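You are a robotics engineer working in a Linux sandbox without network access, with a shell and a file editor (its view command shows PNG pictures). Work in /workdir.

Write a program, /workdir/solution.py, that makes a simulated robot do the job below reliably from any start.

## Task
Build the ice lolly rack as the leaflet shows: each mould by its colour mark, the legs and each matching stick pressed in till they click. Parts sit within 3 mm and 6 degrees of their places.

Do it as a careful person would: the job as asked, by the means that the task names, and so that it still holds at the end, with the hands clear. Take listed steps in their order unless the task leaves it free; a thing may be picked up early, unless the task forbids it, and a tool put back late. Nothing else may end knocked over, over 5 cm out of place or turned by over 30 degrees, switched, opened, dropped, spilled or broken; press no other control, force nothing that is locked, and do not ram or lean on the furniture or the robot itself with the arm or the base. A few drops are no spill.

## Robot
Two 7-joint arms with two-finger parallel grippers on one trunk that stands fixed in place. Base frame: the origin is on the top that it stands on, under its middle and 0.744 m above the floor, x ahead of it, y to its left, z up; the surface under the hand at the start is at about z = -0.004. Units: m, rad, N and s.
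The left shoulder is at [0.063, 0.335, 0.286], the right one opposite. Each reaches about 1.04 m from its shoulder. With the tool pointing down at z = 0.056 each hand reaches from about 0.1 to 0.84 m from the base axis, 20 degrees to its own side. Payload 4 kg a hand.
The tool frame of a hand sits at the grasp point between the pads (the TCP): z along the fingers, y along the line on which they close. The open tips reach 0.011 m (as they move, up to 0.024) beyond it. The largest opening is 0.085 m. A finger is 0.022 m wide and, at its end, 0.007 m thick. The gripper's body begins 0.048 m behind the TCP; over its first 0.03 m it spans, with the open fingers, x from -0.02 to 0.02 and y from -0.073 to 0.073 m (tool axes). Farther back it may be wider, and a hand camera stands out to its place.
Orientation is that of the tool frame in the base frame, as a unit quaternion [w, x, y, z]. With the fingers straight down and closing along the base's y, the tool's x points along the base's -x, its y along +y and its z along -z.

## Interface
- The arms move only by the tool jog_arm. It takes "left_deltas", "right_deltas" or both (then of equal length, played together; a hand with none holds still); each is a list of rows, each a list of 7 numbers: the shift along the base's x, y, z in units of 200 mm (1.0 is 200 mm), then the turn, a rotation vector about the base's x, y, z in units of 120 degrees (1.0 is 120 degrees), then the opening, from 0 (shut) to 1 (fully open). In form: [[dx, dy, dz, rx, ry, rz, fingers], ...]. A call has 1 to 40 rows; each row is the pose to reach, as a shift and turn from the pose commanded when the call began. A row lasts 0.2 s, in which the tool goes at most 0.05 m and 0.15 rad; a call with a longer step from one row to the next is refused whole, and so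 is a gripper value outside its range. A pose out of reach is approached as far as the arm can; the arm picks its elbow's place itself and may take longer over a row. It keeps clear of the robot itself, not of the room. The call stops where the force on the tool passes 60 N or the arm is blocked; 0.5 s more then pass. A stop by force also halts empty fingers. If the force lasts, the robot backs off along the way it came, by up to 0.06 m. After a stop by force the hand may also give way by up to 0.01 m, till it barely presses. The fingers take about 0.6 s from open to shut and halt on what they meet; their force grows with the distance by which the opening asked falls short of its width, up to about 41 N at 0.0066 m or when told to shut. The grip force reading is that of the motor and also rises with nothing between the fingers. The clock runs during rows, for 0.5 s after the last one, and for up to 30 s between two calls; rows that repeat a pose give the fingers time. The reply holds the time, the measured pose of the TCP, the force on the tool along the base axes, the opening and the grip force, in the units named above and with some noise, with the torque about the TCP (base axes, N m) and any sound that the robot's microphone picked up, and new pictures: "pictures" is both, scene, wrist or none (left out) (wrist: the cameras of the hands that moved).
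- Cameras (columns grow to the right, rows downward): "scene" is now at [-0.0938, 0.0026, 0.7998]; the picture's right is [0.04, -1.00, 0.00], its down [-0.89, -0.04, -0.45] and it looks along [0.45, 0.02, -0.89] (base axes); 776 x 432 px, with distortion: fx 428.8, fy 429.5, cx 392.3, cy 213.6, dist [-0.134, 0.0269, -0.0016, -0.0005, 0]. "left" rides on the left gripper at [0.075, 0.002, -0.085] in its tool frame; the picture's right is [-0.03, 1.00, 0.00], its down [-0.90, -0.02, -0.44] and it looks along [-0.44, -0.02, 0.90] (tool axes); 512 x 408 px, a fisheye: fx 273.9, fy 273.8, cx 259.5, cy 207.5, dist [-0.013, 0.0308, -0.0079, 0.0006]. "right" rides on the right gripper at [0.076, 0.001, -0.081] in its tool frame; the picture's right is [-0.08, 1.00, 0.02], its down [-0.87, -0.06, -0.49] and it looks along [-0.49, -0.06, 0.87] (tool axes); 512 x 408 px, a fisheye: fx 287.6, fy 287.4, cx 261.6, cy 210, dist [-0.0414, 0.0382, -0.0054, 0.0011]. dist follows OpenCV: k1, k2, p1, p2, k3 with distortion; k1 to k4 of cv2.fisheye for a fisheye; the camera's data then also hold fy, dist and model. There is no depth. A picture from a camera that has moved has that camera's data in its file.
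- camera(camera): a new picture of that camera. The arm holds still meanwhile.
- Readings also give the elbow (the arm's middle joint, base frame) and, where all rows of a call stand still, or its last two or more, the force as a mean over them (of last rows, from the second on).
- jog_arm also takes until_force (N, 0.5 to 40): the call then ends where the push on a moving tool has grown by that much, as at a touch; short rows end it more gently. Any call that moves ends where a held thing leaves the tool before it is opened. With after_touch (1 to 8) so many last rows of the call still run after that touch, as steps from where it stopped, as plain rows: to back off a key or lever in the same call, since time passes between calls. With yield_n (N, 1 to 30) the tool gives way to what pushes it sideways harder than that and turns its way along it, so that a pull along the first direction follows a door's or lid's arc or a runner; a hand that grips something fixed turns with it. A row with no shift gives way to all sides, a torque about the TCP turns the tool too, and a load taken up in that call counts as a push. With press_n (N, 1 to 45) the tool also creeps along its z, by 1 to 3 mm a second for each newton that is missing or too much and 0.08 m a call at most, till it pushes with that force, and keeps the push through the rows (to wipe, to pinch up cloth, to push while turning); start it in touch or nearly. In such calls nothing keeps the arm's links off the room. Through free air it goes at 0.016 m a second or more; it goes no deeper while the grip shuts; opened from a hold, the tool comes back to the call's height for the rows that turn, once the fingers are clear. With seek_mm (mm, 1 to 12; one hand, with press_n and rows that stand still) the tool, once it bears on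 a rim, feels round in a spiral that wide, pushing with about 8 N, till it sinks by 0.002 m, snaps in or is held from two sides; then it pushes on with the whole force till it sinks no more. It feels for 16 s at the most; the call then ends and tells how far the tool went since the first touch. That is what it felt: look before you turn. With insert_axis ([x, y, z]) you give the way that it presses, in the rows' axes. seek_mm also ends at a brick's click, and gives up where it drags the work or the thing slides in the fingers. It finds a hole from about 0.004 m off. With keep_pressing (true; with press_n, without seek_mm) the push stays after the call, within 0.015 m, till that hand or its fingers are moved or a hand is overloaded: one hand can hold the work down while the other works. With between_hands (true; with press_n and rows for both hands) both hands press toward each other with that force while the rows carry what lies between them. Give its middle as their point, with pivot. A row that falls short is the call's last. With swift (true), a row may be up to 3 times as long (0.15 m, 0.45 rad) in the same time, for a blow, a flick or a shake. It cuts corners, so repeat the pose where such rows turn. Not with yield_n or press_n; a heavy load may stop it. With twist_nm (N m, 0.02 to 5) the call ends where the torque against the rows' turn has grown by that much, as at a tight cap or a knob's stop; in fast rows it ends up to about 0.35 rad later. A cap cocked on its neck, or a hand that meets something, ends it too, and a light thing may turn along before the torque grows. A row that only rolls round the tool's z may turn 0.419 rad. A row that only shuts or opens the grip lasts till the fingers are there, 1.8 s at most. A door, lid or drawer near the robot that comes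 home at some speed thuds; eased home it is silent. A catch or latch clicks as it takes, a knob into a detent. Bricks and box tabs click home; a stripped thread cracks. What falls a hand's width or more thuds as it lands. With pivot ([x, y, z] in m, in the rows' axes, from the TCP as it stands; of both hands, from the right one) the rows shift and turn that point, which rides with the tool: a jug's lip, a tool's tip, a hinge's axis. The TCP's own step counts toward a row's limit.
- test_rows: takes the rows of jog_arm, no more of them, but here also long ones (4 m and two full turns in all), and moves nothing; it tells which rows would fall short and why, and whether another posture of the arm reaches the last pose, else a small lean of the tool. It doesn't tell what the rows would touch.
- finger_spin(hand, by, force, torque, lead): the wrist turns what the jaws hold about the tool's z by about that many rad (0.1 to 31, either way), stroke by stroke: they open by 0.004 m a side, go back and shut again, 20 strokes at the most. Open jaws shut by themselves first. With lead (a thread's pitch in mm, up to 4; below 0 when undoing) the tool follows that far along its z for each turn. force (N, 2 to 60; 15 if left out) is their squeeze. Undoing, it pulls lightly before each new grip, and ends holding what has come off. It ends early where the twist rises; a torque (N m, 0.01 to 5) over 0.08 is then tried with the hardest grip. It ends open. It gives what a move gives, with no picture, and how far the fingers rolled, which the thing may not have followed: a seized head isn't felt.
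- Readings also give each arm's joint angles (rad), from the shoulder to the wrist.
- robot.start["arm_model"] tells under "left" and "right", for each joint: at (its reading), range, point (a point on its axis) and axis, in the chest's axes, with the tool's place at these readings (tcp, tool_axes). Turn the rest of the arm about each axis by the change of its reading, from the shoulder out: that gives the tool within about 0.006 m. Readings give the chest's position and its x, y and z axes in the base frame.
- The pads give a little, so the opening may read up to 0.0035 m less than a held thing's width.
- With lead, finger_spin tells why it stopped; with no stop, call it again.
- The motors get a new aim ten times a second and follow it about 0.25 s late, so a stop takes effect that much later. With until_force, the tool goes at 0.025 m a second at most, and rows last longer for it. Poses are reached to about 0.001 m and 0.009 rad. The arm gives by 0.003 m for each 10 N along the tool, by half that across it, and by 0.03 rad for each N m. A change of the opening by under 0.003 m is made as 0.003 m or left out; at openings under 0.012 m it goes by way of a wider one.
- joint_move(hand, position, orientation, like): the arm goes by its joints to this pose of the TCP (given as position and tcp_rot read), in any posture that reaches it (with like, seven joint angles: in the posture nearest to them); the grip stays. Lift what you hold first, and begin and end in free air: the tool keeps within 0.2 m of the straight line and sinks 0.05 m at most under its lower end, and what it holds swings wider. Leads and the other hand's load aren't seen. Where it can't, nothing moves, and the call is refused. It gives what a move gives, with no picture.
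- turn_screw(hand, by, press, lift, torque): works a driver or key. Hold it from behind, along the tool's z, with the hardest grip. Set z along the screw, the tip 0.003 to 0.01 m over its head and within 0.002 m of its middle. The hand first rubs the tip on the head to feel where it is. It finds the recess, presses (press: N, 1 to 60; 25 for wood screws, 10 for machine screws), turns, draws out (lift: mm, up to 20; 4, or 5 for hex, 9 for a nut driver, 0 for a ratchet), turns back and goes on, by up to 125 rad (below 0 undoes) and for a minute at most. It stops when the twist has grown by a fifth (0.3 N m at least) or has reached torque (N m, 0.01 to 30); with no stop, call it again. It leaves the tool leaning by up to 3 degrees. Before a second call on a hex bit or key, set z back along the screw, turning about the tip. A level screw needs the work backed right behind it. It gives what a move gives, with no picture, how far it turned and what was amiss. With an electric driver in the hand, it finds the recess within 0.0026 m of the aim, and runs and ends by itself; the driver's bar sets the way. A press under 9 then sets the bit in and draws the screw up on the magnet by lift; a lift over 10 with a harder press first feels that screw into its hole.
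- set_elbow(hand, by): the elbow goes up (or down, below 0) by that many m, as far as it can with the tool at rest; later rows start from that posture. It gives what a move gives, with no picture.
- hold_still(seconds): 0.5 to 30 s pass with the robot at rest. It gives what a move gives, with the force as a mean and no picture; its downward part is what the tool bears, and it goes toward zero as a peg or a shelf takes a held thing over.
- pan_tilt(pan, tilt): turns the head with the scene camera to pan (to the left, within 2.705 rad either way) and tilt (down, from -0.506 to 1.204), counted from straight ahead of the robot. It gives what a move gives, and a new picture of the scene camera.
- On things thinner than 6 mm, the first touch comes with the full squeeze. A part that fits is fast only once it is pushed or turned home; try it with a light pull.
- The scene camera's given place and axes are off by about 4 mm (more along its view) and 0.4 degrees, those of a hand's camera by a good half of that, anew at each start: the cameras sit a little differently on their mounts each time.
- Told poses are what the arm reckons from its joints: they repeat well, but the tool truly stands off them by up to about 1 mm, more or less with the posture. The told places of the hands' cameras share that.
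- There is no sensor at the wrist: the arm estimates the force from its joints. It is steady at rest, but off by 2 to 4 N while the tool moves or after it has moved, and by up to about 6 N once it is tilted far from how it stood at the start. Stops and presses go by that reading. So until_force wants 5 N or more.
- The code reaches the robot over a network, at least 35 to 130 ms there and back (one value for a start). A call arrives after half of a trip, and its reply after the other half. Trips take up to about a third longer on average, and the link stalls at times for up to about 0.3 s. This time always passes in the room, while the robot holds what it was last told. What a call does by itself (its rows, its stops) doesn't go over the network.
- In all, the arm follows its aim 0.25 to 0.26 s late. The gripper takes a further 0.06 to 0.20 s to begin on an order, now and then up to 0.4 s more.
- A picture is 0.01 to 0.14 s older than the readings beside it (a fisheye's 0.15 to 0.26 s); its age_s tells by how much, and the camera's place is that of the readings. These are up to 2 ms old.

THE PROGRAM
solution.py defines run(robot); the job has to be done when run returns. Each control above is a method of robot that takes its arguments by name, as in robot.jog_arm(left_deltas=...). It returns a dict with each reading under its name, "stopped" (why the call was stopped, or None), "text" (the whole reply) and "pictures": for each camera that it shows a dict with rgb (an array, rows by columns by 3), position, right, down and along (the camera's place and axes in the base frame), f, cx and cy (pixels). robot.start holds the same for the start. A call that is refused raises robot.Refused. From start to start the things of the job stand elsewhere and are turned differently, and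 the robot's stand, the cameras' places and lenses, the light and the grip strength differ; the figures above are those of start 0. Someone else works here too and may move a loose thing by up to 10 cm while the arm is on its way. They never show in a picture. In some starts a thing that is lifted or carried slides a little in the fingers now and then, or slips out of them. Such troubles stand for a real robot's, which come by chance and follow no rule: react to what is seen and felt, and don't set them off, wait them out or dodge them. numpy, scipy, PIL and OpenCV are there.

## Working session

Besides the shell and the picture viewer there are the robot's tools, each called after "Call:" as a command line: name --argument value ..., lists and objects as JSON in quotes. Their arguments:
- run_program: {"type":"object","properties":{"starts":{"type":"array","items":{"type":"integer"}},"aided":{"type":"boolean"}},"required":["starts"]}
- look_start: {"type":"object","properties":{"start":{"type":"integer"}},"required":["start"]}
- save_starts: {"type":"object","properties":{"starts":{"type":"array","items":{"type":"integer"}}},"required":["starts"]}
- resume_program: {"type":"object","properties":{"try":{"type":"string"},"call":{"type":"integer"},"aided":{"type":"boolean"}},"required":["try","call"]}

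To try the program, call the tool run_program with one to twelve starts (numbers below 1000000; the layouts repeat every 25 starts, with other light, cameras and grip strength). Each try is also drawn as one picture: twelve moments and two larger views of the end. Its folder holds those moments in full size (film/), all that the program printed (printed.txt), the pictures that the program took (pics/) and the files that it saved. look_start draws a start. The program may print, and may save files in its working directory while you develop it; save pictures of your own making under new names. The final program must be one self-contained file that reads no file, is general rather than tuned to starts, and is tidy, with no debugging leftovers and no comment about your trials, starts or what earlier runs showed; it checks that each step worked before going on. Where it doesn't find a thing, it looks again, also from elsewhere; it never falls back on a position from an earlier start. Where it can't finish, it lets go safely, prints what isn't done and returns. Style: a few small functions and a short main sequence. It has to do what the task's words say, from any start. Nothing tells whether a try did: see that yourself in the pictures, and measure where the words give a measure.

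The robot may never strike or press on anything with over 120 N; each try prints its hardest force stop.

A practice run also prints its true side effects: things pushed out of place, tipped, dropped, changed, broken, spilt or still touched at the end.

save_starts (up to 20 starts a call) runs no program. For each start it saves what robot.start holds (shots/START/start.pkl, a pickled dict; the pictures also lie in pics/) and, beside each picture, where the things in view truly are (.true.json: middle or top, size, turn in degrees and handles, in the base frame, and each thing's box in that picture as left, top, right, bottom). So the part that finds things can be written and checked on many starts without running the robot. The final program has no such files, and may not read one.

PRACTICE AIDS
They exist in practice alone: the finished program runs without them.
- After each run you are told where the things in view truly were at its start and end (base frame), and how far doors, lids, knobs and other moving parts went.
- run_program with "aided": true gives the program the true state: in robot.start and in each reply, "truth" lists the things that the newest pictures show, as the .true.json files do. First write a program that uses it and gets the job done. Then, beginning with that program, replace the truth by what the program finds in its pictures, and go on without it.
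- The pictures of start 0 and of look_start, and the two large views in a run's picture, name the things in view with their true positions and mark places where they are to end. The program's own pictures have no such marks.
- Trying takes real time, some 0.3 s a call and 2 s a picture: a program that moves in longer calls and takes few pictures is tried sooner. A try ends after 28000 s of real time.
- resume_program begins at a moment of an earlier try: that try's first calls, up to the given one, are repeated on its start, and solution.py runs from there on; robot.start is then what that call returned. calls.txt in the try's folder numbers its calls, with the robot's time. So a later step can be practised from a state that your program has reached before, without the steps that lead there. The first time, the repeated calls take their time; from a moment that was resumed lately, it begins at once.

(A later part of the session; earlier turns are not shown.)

```bash
cd /workdir && cat build.sh && wc -l p*_*.py && cat p1_*.py
```

```text
cd /workdir
python - "$@" <<'P'
import glob,sys
src='\n\n'.join(open(f).read() for f in sorted(glob.glob('/workdir/p[0-9]_*.py')))
if len(sys.argv)>1: src+='\n\n'+''.join(open('/workdir/'+f+'.py').read() for f in sys.argv[1:])
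open('/workdir/solution.py','w').write(src)
compile(src,'solution.py','exec')
P
  209 p1_core.py
  269 p2_search.py
  166 p3_things.py
  208 p4_hand.py
  255 p5_scene.py
  175 p6_grips.py
  314 p7_job.py
 1596 total
"""Builds the ice lolly rack in the leaflet's order: legs, plate, moulds, sticks.

Things are found in the hand cameras' pictures by matching their shapes. A part that
stands is taken from above by the hand that suits it best. A part that lies is pinched
by the left hand, turned upright and passed to the right one.
"""
from contextlib import suppress
from dataclasses import dataclass, field, replace
from functools import cached_property, lru_cache, partial
from itertools import product

import cv2
import numpy as np
from numpy.linalg import inv, norm
from scipy.spatial import ConvexHull
from scipy.spatial.transform import Rotation

MM = 0.001
HUES = {"teal": 178, "blue": 223, "purple": 273, "pink": 342,
        "red": 2, "orange": 23, "yellow": 46, "green": 112}
HOLES = {colour: (52 * (k % 4) - 78, 36 if k < 4 else -36) for k, colour in enumerate(HUES)}
SOCKETS = (-114, 114)


class Failed(Exception):
    """A step did not work."""


# ---------------------------------------------------------------- poses

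def pose(at=(0, 0, 0), turn=(0, 0, 0)):
    frame = np.eye(4)
    frame[:3, :3] = cv2.Rodrigues(np.array(turn, float))[0]
    frame[:3, 3] = at
    return frame


def level(at, yaw):
    return pose(at, (0, 0, yaw))


def downward(at, yaw):
    """A tool that points down, with its camera toward the yaw."""
    return level(at, yaw) @ pose(turn=(np.pi, 0, 0))


def raised(frame, by):
    return pose((0, 0, by)) @ frame


def moved_to(frame, at):
    return pose(at - frame[:3, 3]) @ frame


def apply(frame, points):
    return np.asarray(points, float) @ frame[:3, :3].T + frame[:3, 3]


def unit(vectors):
    return vectors / (norm(vectors, axis=-1, keepdims=True) + 1e-12)


def wrap(angle, period=2 * np.pi):
    return (angle + period / 2) % period - period / 2


def bearing(vector):
    return np.arctan2(vector[1], vector[0])


def tilt_of(frame):
    return np.arccos(np.clip(frame[2, 2], -1, 1))


def change(start, end):
    """The shift and the turn that lead from one pose to the other."""
    return end[:3, 3] - start[:3, 3], Rotation.from_matrix(end[:3, :3] @ start[:3, :3].T).as_rotvec()


def between(start, end, share):
    shift, turn = change(start, end)
    return moved_to(pose(turn=turn * share) @ start, start[:3, 3] + shift * share)


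def apart(one, other):
    return norm(one[:3, 3] - other[:3, 3])


def around(at, reach):
    return [(middle - reach, middle + reach) for middle in at[:2]]


# ---------------------------------------------------------------- shapes, given in mm

def ring(length, width, z, at=(0, 0), radius=0):
    """Corners of a level, rounded rectangle, counter-clockwise."""
    corners = []
    for quarter, (sx, sy) in enumerate(((1, 1), (-1, 1), (-1, -1), (1, -1))):
        for angle in (quarter + np.linspace(0, 1, 4 if radius else 1)) * np.pi / 2:
            corners.append((at[0] + sx * (length / 2 - radius) + radius * np.cos(angle),
                            at[1] + sy * (width / 2 - radius) + radius * np.sin(angle), z))
    return np.array(corners)


def oval(length, width, *heights):
    """Corners of a level, squarish ellipse at each of the heights."""
    angles = np.linspace(0, 2 * np.pi, 20, endpoint=False)
    circle = np.column_stack([np.cos(angles), np.sin(angles)])
    corners = circle / norm(circle, 3, axis=1, keepdims=True) * (length / 2, width / 2)
    return np.array([(x, y, z) for z in heights for x, y in corners])


def box(length, width, bottom, top, at=(0, 0)):
    return np.vstack([ring(length, width, z, at) for z in (bottom, top)])


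def edge_samples(start, end, face, other_face, outward):
    """Rows of: a point on the edge, its direction, the two faces' normals, the way out."""
    count = int(np.ceil(norm(end - start) / (3 * MM)))
    direction = unit(end - start)
    return [(start + (end - start) * (k + 0.5) / count, direction, face, other_face, outward) for k in range(count)]


class Solid:
    """A convex body."""

    def __init__(self, corners):
        self.hull = ConvexHull(corners)
        planes = np.unique(self.hull.equations.round(6), axis=0)
        self.normals, self.offsets = planes[:, :3], planes[:, 3:]

    def distance(self, points):
        return (self.normals @ points.T + self.offsets).max(0)

    def hit(self, eye, rays, grown=0.0):
        """How far each ray goes till it enters the body; inf if it misses."""
        slope = self.normals @ rays.T + 1e-12
        reach = (grown - self.offsets - self.normals @ eye[:, None]) / slope
        enter = np.where(slope < 0, reach, 0).max(0)
        return np.where((0 < enter) & (enter < np.where(slope > 0, reach, np.inf).min(0)), enter, np.inf)

    def edges(self):
        hull, rows = self.hull, []
        for face, neighbours in enumerate(hull.neighbors):
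            for corner, other in enumerate(neighbours):
                a, b = hull.equations[[face, other], :3]
                if face < other and a @ b < 0.999:
                    rows += edge_samples(*hull.points[np.delete(hull.simplices[face], corner)], a, b, unit(a + b))
        return rows


class Shape:
    """Convex bodies, and the rims of bright level faces (holes run clockwise).

    Of angular bodies, the edges within the outline show as well.
    """

    def __init__(self, scale, bodies=(), rims=(), angular=False):
        self.solids, self.angular = [Solid(corners * scale * MM) for corners in bodies], angular
        up = np.array([0, 0, 1.0])
        groups = [[row for rim in rims for a, b in zip(rim, np.roll(rim, -1, 0))
                   for row in edge_samples(a * scale * MM, b * scale * MM, up, -up, unit(np.cross(b - a, up)))]]
        groups += [solid.edges() for solid in self.solids]
        self.samples = np.array(sum(groups, []))
        self.owner = np.repeat(np.arange(len(groups)) - 1, [len(group) for group in groups])
        self.radius = norm(self.samples[:, 0], axis=1).max()

    @cached_property
    def points(self):
        return np.vstack([self.samples[::3, 0]] + [solid.hull.points for solid in self.solids])

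    def distance(self, points):
        return np.min([solid.distance(points) for solid in self.solids], axis=0)

    def gap(self, other, frame):
        """The distance to another shape at that pose in this one's frame; below 0 if they overlap."""
        return min(self.distance(apply(frame, other.points)).min(), other.distance(apply(inv(frame), self.points)).min())

    def outline(self, eye):
        """Points, directions and ways out of the outline seen from the eye."""
        sight = self.samples[:, 0] - eye
        faces = ((self.samples[:, 2:4] * sight[:, None]).sum(2) < 0).sum(1)
        shown = (faces > 0) if self.angular else (faces == 1)
        samples, owner, sight = self.samples[shown], self.owner[shown], sight[shown]
        limit = np.where((owner < 0) | self.angular, norm(sight, axis=1) + np.where(owner < 0, -MM, MM), 1e3)
        free = np.ones(len(samples), bool)
        for k, solid in enumerate(self.solids):
            free &= (owner == k) | (solid.hit(eye, unit(sight)) > limit)
        return samples[free, 0], samples[free, 1], samples[free, 4]


def tip_reach(opening):
    """How far the finger tips reach beyond the TCP at an opening."""
    return np.sqrt(0.05715 ** 2 - (opening / 2 - 0.005) ** 2) - 0.0325


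@lru_cache(maxsize=None)
def gripper_in_mm(opening):
    half, tip = opening / 2, tip_reach(opening * MM) / MM
    finger = [(22, half, half + 7, tip - 37, tip), (18, half + 7, half + 14, tip - 40, tip - 5),
              (40, half + 1, half + 32, tip - 60, tip - 38), (40, 10, 62 + half / 6, -95, tip - 55)]
    fingers = [box(length, outer - inner, back, front, (0, side * (inner + outer) / 2))
               for length, inner, outer, back, front in finger for side in (1, -1)]
    palm, camera = box(72, 88, -140, -63), box(34, 32, -118, -80, (86, 0))
    return Shape(1, fingers + [palm, camera, box(125, 92, -185, -140, (17, 0)), oval(100, 100, -350, -185)])


def gripper(opening):
    return gripper_in_mm(round(opening / MM))
```

```bash
cd /workdir && cat p4_*.py p5_*.py
```

```text
# ---------------------------------------------------------------- the arms

OPEN = 0.085
PLAY = 10 * MM          # by which the fingers open wider than what they take
HIGH = 0.30             # the TCP's height when it passes over everything
LINKS = (0.421, 0.314)  # the upper arm and the forearm
WRIST = 0.31            # behind the TCP
CAMERA = (0.07, 0, -0.1)
REACH = (0.25, 0.72)    # of the wrist from the shoulder
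COLUMN = 0.15           # how near wrist and camera may come to the post of an arm
TOO_HARD = 12           # the strain of a pose, or cost of a grip, that is not tried


class Hand:
    """One arm: its readings, its moves, its camera and what it holds."""

    def __init__(self, robot, name):
        self.robot, self.name, self.reply = robot, name, robot.start
        self.side = 1 if name == "left" else -1
        self.shoulder = np.add(robot.start["chest position"], robot.start["arm_model"][name]["point"][1])
        self.aim, self.jaws = self.tool, OPEN
        self.camera_error = np.zeros(3)
        self.part = self.hold = self.purpose = None
        self.clicked = False

    @property
    def tool(self):
        quaternion = np.roll(self.reply[self.name + "_tcp_rot"], -1)
        return pose(self.reply[self.name + "_position"], Rotation.from_quat(quaternion).as_rotvec())

    @property
    def opening(self):
        return self.reply[self.name + "_opening"]

    @property
    def joints(self):
        return self.reply[self.name + "_joint angles"]

    def wrist(self, tool):
        return apply(tool, (0, 0, -WRIST)) - self.shoulder

    def posture(self, tool):
        """The tool's lean from the vertical, and its twist from the camera facing away from the shoulder."""
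        axis = np.array([tool[1, 2], -tool[0, 2], 0])
        lean = unit(axis) * np.arctan2(norm(axis), -tool[2, 2])
        return lean, wrap(bearing((pose(turn=-lean) @ tool)[:, 0]) - bearing(tool[:3, 3] - self.shoulder))

    def upright_joints(self, tool):
        """The joint angles for a pose, with the whole arm in one upright plane."""
        (upper, lower), wrist = LINKS, self.wrist(tool)
        bend = np.arccos(np.clip((wrist @ wrist - upper ** 2 - lower ** 2) / (2 * upper * lower), -1, 1))
        stoop = np.arccos(unit(wrist)[2]) - np.arctan2(lower * np.sin(bend), upper + lower * np.cos(bend))
        nod = np.pi - np.arctan2(tool[:2, 2] @ unit(wrist[:2]), -tool[2, 2]) - stoop - bend
        return np.array([-self.side * bearing(wrist), stoop, 0, bend, 0, nod, -self.side * self.posture(tool)[1]])

    def strain(self, tool, rise=0.0):
        """How awkward a pose, and the way up from it, is for the arm; it grows steeply out of reach."""
        near, far = norm(self.wrist(tool)), norm(self.wrist(raised(tool, rise)))
        nod, twist = np.abs(self.upright_joints(raised(tool, rise))[5:])
        x, y, _ = apply(tool, ((0, 0, -WRIST), CAMERA)).T
        posts = np.hypot(x - self.shoulder[0], np.abs(y) - abs(self.shoulder[1])).min()
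        beyond = max(0, COLUMN - posts, REACH[0] - near, far - REACH[1], (twist - 2.8) / 5, (nod - 2.02) / 5)
        wound = max(0, twist - 2.2) * (1 if self.name == "left" else 4)
        return 0.1 * twist + wound + 40 * max(0, far + 0.04 - REACH[1]) + 2000 * beyond

    def arrived(self, goal):
        """Takes in the readings after a move; tells whether it reached the goal."""
        shift, turn = change(self.tool, goal)
        reached = not self.reply["stopped"] and norm(shift) < 2.5 * MM and norm(turn) < 0.03
        self.aim = between(goal, self.tool, 0.3 if reached else 1)
        self.clicked |= any(sound in str(self.reply.get("heard")) for sound in ("snap", "click"))
        if self.part:
            self.part.frame = self.tool @ self.hold
            if self.opening < 1.5 * MM:
                part, self.part = self.part, None
                raise Failed(f"the {part.name} slipped out of the fingers")
        return reached

    def play(self, frames, **options):
        """Plays one row for each pose; tells whether the last one was reached."""
        changes = [change(self.aim, frame) for frame in frames]
        rows = [np.hstack([shift / 0.2, turn / np.radians(120), self.jaws / OPEN]).tolist() for shift, turn in changes]
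        self.reply = self.robot.jog_arm(**{self.name + "_deltas": rows}, **options)
        return self.arrived(frames[-1])

    def swing(self, tool):
        """Goes by the joints, with the whole arm in one upright plane; tells whether it could."""
        quaternion = np.roll(Rotation.from_matrix(tool[:3, :3]).as_quat(), 1)
        try:
            self.reply = self.robot.joint_move(hand=self.name, position=tool[:3, 3].tolist(),
                                               orientation=quaternion.tolist(), like=self.upright_joints(tool).tolist())
        except self.robot.Refused:
            return False
        return self.arrived(tool)

    def tip(self, goal):
        """Tips the tool far up or down, by the joints where it can, so that the wrist does not flip."""
        for tool in [between(self.aim, goal, share) for share in (0.25, 0.5, 0.75, 1)]:
            if not self.swing(tool):
                self.go(tool)

    def unwind(self):
        """Brings the arm, however it stands, into an upright plane, with the wrist clear of its stops."""
        at, twist = self.aim[:3, 3], np.clip(-self.side * self.joints[6], -2, 2)
        self.swing(downward(at, bearing(at - self.shoulder) + twist))

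    def lift_elbow(self):
        """Brings the elbow back up if it has swung out to a side; the right one has a wall beside it."""
        elbow, wrist = self.reply[self.name + "_elbow"] - self.shoulder, self.wrist(self.tool)
        leftward = norm(elbow[:2]) * np.sin(bearing(elbow) - bearing(wrist))
        if abs(self.joints[2]) > 1.2 or abs(leftward) > 0.06 or (self.name == "right" and leftward < -0.025):
            if self.aim[2, 3] < HIGH - 0.01 or not self.swing(self.aim):
                self.reply = self.robot.set_elbow(hand=self.name, by=0.1)

    def follow(self, goals, stride=0.045, **options):
        """Goes straight from goal to goal; tells whether it got to the end."""
        frames = []
        for start, goal in zip([self.aim] + goals, goals):
            shift, turn = change(start, goal)
            count = int(max(norm(shift) / stride, norm(turn) / 0.14)) + 1
            frames += [between(start, goal, (k + 1) / count) for k in range(count)]
        return all(self.play([*stretch, stretch[-1]], **options) for stretch in np.array_split(frames, len(frames) // 39 + 1))

    def go(self, *goals):
        """Moves through free air."""
        if self.follow(list(goals)):
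            return
        if self.reply["stopped"] or apart(self.tool, goals[-1]) > 0.02 or not self.follow([goals[-1]]):
            raise Failed(f"the {self.name} arm did not get where it should")

    def feel(self, goal, slowly=0.018):
        """Goes on, the last of the way slowly, till the goal or a touch that is felt twice; gives the way that is left."""
        for _ in range(2):
            way = apart(self.aim, goal)
            near = way < slowly + 3 * MM or self.follow([between(goal, self.aim, slowly / way)], 5 * MM, until_force=8)
            if near and self.follow([goal], max(MM, slowly / 35), until_force=6):
                break
        return apart(self.tool, goal)

    def rub(self, goal):
        """Aims at a pose while the tool bears on something; gives how far it stays above it."""
        self.play([between(self.aim, goal, 0.5), goal, goal])
        self.aim = goal
        return self.tool[2, 3] - goal[2, 3]

    def overhead(self, tool, height):
        """The pose at that height, or as high as the arm reaches there."""
        wrist = self.wrist(tool)
        headroom = np.sqrt(max(0, REACH[1] ** 2 - wrist[:2] @ wrist[:2])) - wrist[2]
        return raised(tool, min(height - tool[2, 3], max(headroom, 0)))

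    def rise(self):
        if self.aim[2, 3] < HIGH - 0.01:
            self.go(self.overhead(self.aim, HIGH))

    def travel(self, goal, height=HIGH):
        """Up, across and down; it bends round the arm's own column and unwinds the wrist."""
        if norm(self.wrist(goal)) > REACH[1] + 6 * MM:
            raise Failed(f"the {self.name} arm does not reach that far")
        start, end = self.aim[:3, 3] - self.shoulder, goal[:3, 3] - self.shoulder
        (lean, twist), (end_lean, end_twist) = self.posture(self.aim), self.posture(goal)
        joint = -self.side * self.joints[6]
        yaw, end_yaw = bearing(start) + joint + wrap(twist - joint), bearing(end) + end_twist
        length = norm((end - start)[:2])
        count = int(max(length / 0.036, (norm(end_lean - lean) + abs(end_yaw - yaw)) / 0.135)) + 1
        path = []
        for share in np.linspace(0, 1, count + 1):
            at = (start + (end - start) * share)[:2]
            berth = min(0.3, norm(start[:2]) + share * length / 2, norm(end[:2]) + (1 - share) * length / 2)
            at = np.append(self.shoulder[:2] + unit(at) * max(norm(at), berth), 0)
            frame = pose(at, lean + (end_lean - lean) * share) @ downward((0, 0, 0), yaw + (end_yaw - yaw) * share)
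            path.append(self.overhead(frame, np.interp(share, (0, 1), np.maximum(height, (self.aim[2, 3], goal[2, 3])))))
        for stretch in np.array_split(path, len(path) // 13 + 1):
            self.go(*stretch)
            self.lift_elbow()
        self.go(goal)

    def set_jaws(self, opening):
        self.jaws = min(opening, OPEN)
        self.play([self.aim] * 3)

    def press(self, force, **options):
        self.play([self.aim] * 10, press_n=force, insert_axis=[0, 0, -1], **options)

    def release(self):
        self.part = None
        self.set_jaws(self.opening + PLAY)
        self.go(self.overhead(self.aim, self.aim[2, 3] + 0.06))

    def look(self):
        self.play([self.aim], pictures="wrist")
        return self.corrected(View(self.reply["pictures"][self.name], self.tool, self.opening))

    def corrected(self, view):
        view.frame = pose(-view.tool[:3, :3] @ self.camera_error) @ view.told
        return view

    def calibrate(self, views):
        """Finds how the camera sits on its bracket from where it sees the open fingers' pads."""
        pads = Shape(1, rims=[ring(25, 37, z, (1, -9.7), 4) for z in (-42.6, 42.6)])
        for view in views:
            view.frame = inv(view.tool) @ view.told
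            view.hide_behind([])
        match = fit(pads, pose(turn=(np.pi / 2, 0, 0)), views, "dark", (0.004, 0.004, 0.004, 0, 0, 0, 0),
                    (14, 10, 8, 6, 4, 3, 2, 2))
        self.camera_error = match.frame[:3, 3]
        for view in views:
            self.corrected(view)
# ---------------------------------------------------------------- finding things

SIZES = np.arange(0.92, 1.09, 0.02)
ROOM = (0.17, 0.57)     # behind the leaflet's foot and right of its middle, before a wall may come
HOVER = 0.215           # the TCP's height over the table for a close look
NUDGED = (0.003, 0.003, 0, 0, 0, 0.03)      # how far the rack may have shifted and turned since it was seen


class Scene:
    """The two hands, and the things that they have found."""

    def __init__(self, robot):
        self.hands = self.left, self.right = Hand(robot, "left"), Hand(robot, "right")
        self.things, self.legs, self.moulds, self.sticks = [], [], [], []
        self.table, self.middle = -0.004, np.array([0.33, 0, 0])
        self.chance = np.random.default_rng(0)

    @property
    def parts(self):
        """The parts in the leaflet's order."""
        return self.legs and self.legs + [self.plate] + self.moulds + self.sticks

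    @property
    def free_hands(self):
        return [hand for hand in self.hands if not hand.part]

    def others(self, *these):
        return [thing for thing in self.things if thing.frame is not None and thing not in these]

    def clearance(self, shape, frame, *these):
        """The distance from a shape to the nearest thing but these."""
        points = apply(frame, shape.points)
        low, high = points.min(0) - 0.03, points.max(0) + 0.03
        return min((thing.gap(shape, frame) for thing in self.others(*these)
                    if (thing.corners.max(0) > low).all() and (thing.corners.min(0) < high).all()), default=1)

    def indoors(self, points, margin=0.0):
        """The points, drawn in to keep that margin from the walls."""
        low, high = (-9, margin - ROOM[1], -9), (ROOM[0] - margin, 9, 9)
        return apply(self.room, np.clip(apply(inv(self.room), points), low, high))

    def nearest_hand(self, at):
        return min(self.hands, key=lambda hand: bool(hand.part) + norm(at[:2] - hand.shoulder[:2]))

    def approach(self, hand, tool):
        """Sends the other hand out of the way, and this one to the pose."""
        other = self.right if hand is self.left else self.left
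        aside = max(other.side * frame[1, 3] for frame in (tool, hand.aim, pose(self.middle))) + 0.4
        aside = min(aside, other.side * self.middle[1] + (0.8 if other is self.left else 0.42))
        if other.side * other.aim[1, 3] < aside - 0.05 or other.aim[2, 3] < HIGH - 0.01:
            other.travel(downward((0.33, other.side * max(aside, 0.2), HIGH + 0.03), 0))
        shift, turn = change(hand.aim, tool)
        if norm(shift[:2]) < 0.05 and norm(turn) < 0.4:
            hand.go(tool)
        else:
            hand.travel(tool)

    def look_at(self, hand, at, twist, back):
        """A view of a spot from that side and that far back, as near as the arm and the room allow."""
        yaw = bearing(at - hand.shoulder) + twist
        spot = self.indoors(apply(level((*at[:2], self.table), yaw), (back, 0, 0)), 0.13)
        out = (spot - hand.shoulder)[:2]
        spot[:2] = hand.shoulder[:2] + unit(out) * np.clip(norm(out), 0.24, 0.62)
        tool = raised(downward(spot, bearing(out) + np.clip(wrap(yaw - bearing(out)), -2.3, 2.3)), HOVER)
        while tool[2, 3] < HIGH and self.clearance(gripper(OPEN), tool) < 0.025:
            tool = raised(tool, 0.02)
        if not hand.part:
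            hand.rise()
            hand.jaws = OPEN
        self.approach(hand, tool)
        return hand.look()

    def circle(self, hand, at, count=3, back=0.06):
        twists = np.linspace(-2, 2, count) + self.chance.uniform(-0.3, 0.3)
        return [self.look_at(hand, at, twist, back) for twist in twists]

    def sweep(self):
        """Views of the table on both sides of the base."""
        return [view for hand in self.hands for view in self.circle(hand, self.middle + (0.02, hand.side * 0.32, 0), 5, 0.14)]

    def screened(self, views, *these):
        """The views, with all but these things blanked out."""
        for view in views:
            view.hide_behind([(gripper(view.opening), view.tool)] + [(t.bulk, t.frame) for t in self.others(*these)])
        return views

    def likeliest(self, thing, views, area, may_have_fallen):
        """How surely a thing shows in the area (from 1 up it counts as seen), and where; not where its like is known to be."""
        def vacant(frame):
            return all(norm(apply(frame, thing.centre) - apply(other.frame, other.centre)) > 0.03
                       for other in self.others(thing) if other in self.parts and other.look.channel == thing.look.channel)

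        look, views = thing.look, self.screened(views, thing)
        match, coloured = recognise(look, views, area, self.table, vacant), look.cue in HUES
        for fallen in thing.fallen if may_have_fallen and match.support < look.enough + 0.22 else ():
            rival = recognise(fallen, views, around(match.frame[:3, 3], 0.08) if coloured else area, self.table, vacant)
            if rival.support > (1.3 if coloured else 1) * match.support:
                look, match = fallen, rival
        return vacant(match.frame) * match.support / look.enough, match.frame

    def find(self, thing, views, area, may_have_fallen=False):
        sureness, frame = self.likeliest(thing, views, area, may_have_fallen)
        thing.frame = frame if sureness >= 1 else None
        return sureness >= 1

    def find_pair(self, mould, stick, views):
        """Finds the two parts of a colour; the one that shows better gets its place first."""
        areas = {mould: self.beside_base(0.62, 0.15), stick: self.beside_base(0.05, 0.8)}
        views = self.screened(views)
        for part in sorted(areas, key=lambda part: -recognise(part.look, views, areas[part], self.table).support):
            self.find(part, views, areas[part])

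    def find_legs(self, views):
        """Finds the legs; the one nearer to the base is to go first, into the socket where it is less in the way."""
        for leg in self.legs:
            self.find(leg, views, self.beside_base(-0.1, 0.55))
        frames = sorted((leg.frame for leg in self.legs), key=lambda frame: np.inf if frame is None else frame[1, 3])
        self.legs = sorted(self.legs, key=lambda leg: (self.covered(leg), leg.place[1, 3]))
        for leg, frame in zip(self.legs, frames):
            leg.frame = frame

    def covered(self, part):
        """Whether the plate lies over a leg's socket."""
        return part in self.legs and self.plate.frame is not None and self.plate.gap(part.bulk, part.place) < 8 * MM

    def check(self, thing, views, slack, axes=np.eye(3)):
        """Corrects a thing's pose from close views; tells whether it is seen there."""
        look = (thing.close or thing.look) if thing.stands else thing.fallen[0]
        match = fit(look.shape, thing.frame, self.screened(views, thing), look.channel, (*slack, 0),
                    (10, 8, 6, 4, 3, 2, 2), axes)
        if match.support >= look.enough:
            self.shift(thing, match.frame @ inv(thing.frame))
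        return match.support >= look.enough

    def shift(self, thing, by):
        """Moves a thing's pose, with all that is built onto it."""
        thing.frame = by @ thing.frame
        for part in self.parts:
            if part.built and part.anchor is thing:
                self.shift(part, by)

    def beside_base(self, right, left):
        return (0.05, self.middle[0] + 0.35), (self.middle[1] - right, self.middle[1] + left)

    def search(self, part):
        """Looks for a part round its last place and, unless it is surely there, round the likeliest place on the table."""
        def look_round(at):
            views.extend(self.circle(self.nearest_hand(at), at))
            finds.extend((*self.likeliest(part, views[-3:], around(at, reach), True), reach) for reach in (0.04, 0.16))

        views, finds = [], []
        if part.frame is not None:
            look_round(part.frame[:3, 3])
        if all(sureness < 1.25 for sureness, _, _ in finds):
            views += self.sweep()
            self.refresh(part, views)
            look_round(self.likeliest(part, views, self.beside_base(0.62, 0.8), True)[1][:3, 3])
        sureness, frame, _ = max(finds, key=lambda find: find[0] - find[2])
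        if sureness < 1:
            raise Failed(f"the {part.name} is not to be seen")
        part.frame = frame

    def refresh(self, part, views):
        """Finds where the other loose things are now; a leg that does not show standing has toppled."""
        for thing in self.others(part, *(hand.part for hand in self.hands)):
            last = thing.frame
            if not (thing.built or self.find(thing, views, around(last[:3, 3], 0.12)) or thing in self.legs):
                thing.frame = last

    def find_rack(self):
        """Looks from all round where the rack stands, by its base or, once that is on, its plate."""
        top = self.plate if self.plate.built else self.base
        at = top.frame[:3, 3]
        views = self.circle(self.nearest_hand(at), at)
        if self.check(top, views, NUDGED):
            return
        look = replace(top.look, rests=[moved_to(top.frame, at * (0, 0, 1))], tilt=0)
        views = self.screened(views, *(thing for thing in self.things if thing.built))
        rough = recognise(look, views, around(at, 0.13), 0).frame
        guesses = [raised(rough, at[2] - rough[2, 3]) @ pose((x * MM, 0, 0)) for x in range(-15, 16, 3)]
        match = max((fit(look.shape, guess, views, look.channel, (*NUDGED, 0)) for guess in guesses),
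                    key=lambda match: match.support)
        if match.support < 0.7 * look.enough:
            raise Failed("the rack is not to be seen")
        self.shift(self.base, match.frame @ inv(top.frame))

    def measure_base(self, views, reach):
        """Finds the base, and from it the table's height; gives the size of the set."""
        self.things = []
        views, area, slack = self.screened(views), around(self.middle, reach), (0.01, 0.01, 0.01, 0, 0, 0.1, 0.03)
        matches = [fit(look.shape, recognise(look, views, area, self.table).frame, views, look.channel, slack, (4, 3, 2, 2))
                   for look in (make_base(size).look for size in SIZES)]
        size, match = max(zip(SIZES, matches), key=lambda pair: pair[1].support)
        size *= norm(match.frame[:3, 0])
        self.base = make_base(size)
        if match.support < self.base.look.enough:
            raise Failed("the base is not to be seen")
        self.base.frame = level(match.frame[:3, 3], bearing(match.frame[:, 0]))
        self.table = self.base.corners[:, 2].min()
        self.middle = np.append(self.base.frame[:2, 3], self.table)
        self.things = [self.base]
        return size

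    def map_ground(self, views):
        """Notes for spots all over the table how far it is bare around them."""
        evidence = Evidence(self.screened(views), "plain", self.beside_base(0.6, 0.7), 4 * MM, 0)
        layer = evidence.layer(round(self.table / evidence.step))
        bare = (layer < 0) & (cv2.blur(layer, (3, 3)) > np.median(layer) - 0.2)
        self.bare = cv2.distanceTransform(bare.astype(np.uint8), cv2.DIST_L2, 5)[::3, ::3].ravel() * evidence.step
        self.spots = np.array(list(product(evidence.xs[::3], evidence.ys[::3], [self.table])))

    def free_spot(self, part, hands):
        """A bare place on the table, clear of all other things, that these hands reach."""
        things = self.others(part) + [replace(self.site, frame=self.site.place)]
        room = np.min([thing.bulk.distance(apply(inv(thing.frame), self.spots + (0, 0, z))) - z / 3
                       for thing in things for z in (0.02, 0.06)] + [self.bare], axis=0)
        reach = np.array([norm((self.spots - hand.shoulder)[:, :2], axis=1) for hand in hands])
        fair = ((reach > 0.28) & (reach < 0.64)).all(0) & (norm(self.indoors(self.spots, 0.12) - self.spots, axis=1) < MM)
        worth = np.minimum(room, 0.05 + room / 5) + 0.03 * hands[0].side * self.spots[:, 1]
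        return self.spots[np.argmax(np.where(fair & (self.spots[:, 0] > 0.16), worth, -1))]

    def overview(self):
        """Views of the whole table from high up, by which the cameras are also set right."""
        views = []
        for hand, spots in ((self.left, (0.45, 0.15)), (self.right, (-0.3, -0.05))):
            hand.unwind()
            hand.jaws = OPEN
            for y, twist in zip(spots, self.chance.uniform(-0.3, 0.3) + np.array([0, hand.side])):
                self.approach(hand, downward((0.38, y, HIGH + 0.02), twist))
                views.append(hand.look())
            hand.calibrate(views[-2:])
        return views

    def survey(self):
        """Finds the leaflet, the base in front of it, the stick stand and as many of the parts as are in sight."""
        views, leaflet = self.overview(), make_leaflet()
        if not self.find(leaflet, views, ((0.3, 0.8), (-0.5, 0.5))):
            raise Failed("the leaflet is not to be seen")
        self.room = level(leaflet.frame[:3, 3], bearing(leaflet.frame[:, 0]))
        self.middle = apply(self.room, (-0.18, 0, 0))
        self.measure_base(views, 0.13)
        self.things.append(leaflet)
        views += self.circle(self.nearest_hand(self.middle), self.middle) + self.sweep()
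        size = self.measure_base(views, 0.03)
        self.stand, self.site, self.plate = make_stand(size), make_site(size, self.base), make_plate(size, self.base)
        self.legs = [make_leg(size, self.base, socket) for socket in SOCKETS]
        self.moulds = [make_mould(size, self.plate, colour) for colour in HUES]
        self.sticks = [make_stick(size, mould, colour) for mould, colour in zip(self.moulds, HUES)]
        self.things += [leaflet, self.stand] + self.parts
        self.find(self.stand, views, self.beside_base(-0.15, 0.55))
        self.find(self.plate, views, self.beside_base(0.55, 0))
        self.find_legs(views)
        for mould, stick in zip(self.moulds, self.sticks):
            self.find_pair(mould, stick, views)
        self.map_ground(views)
```

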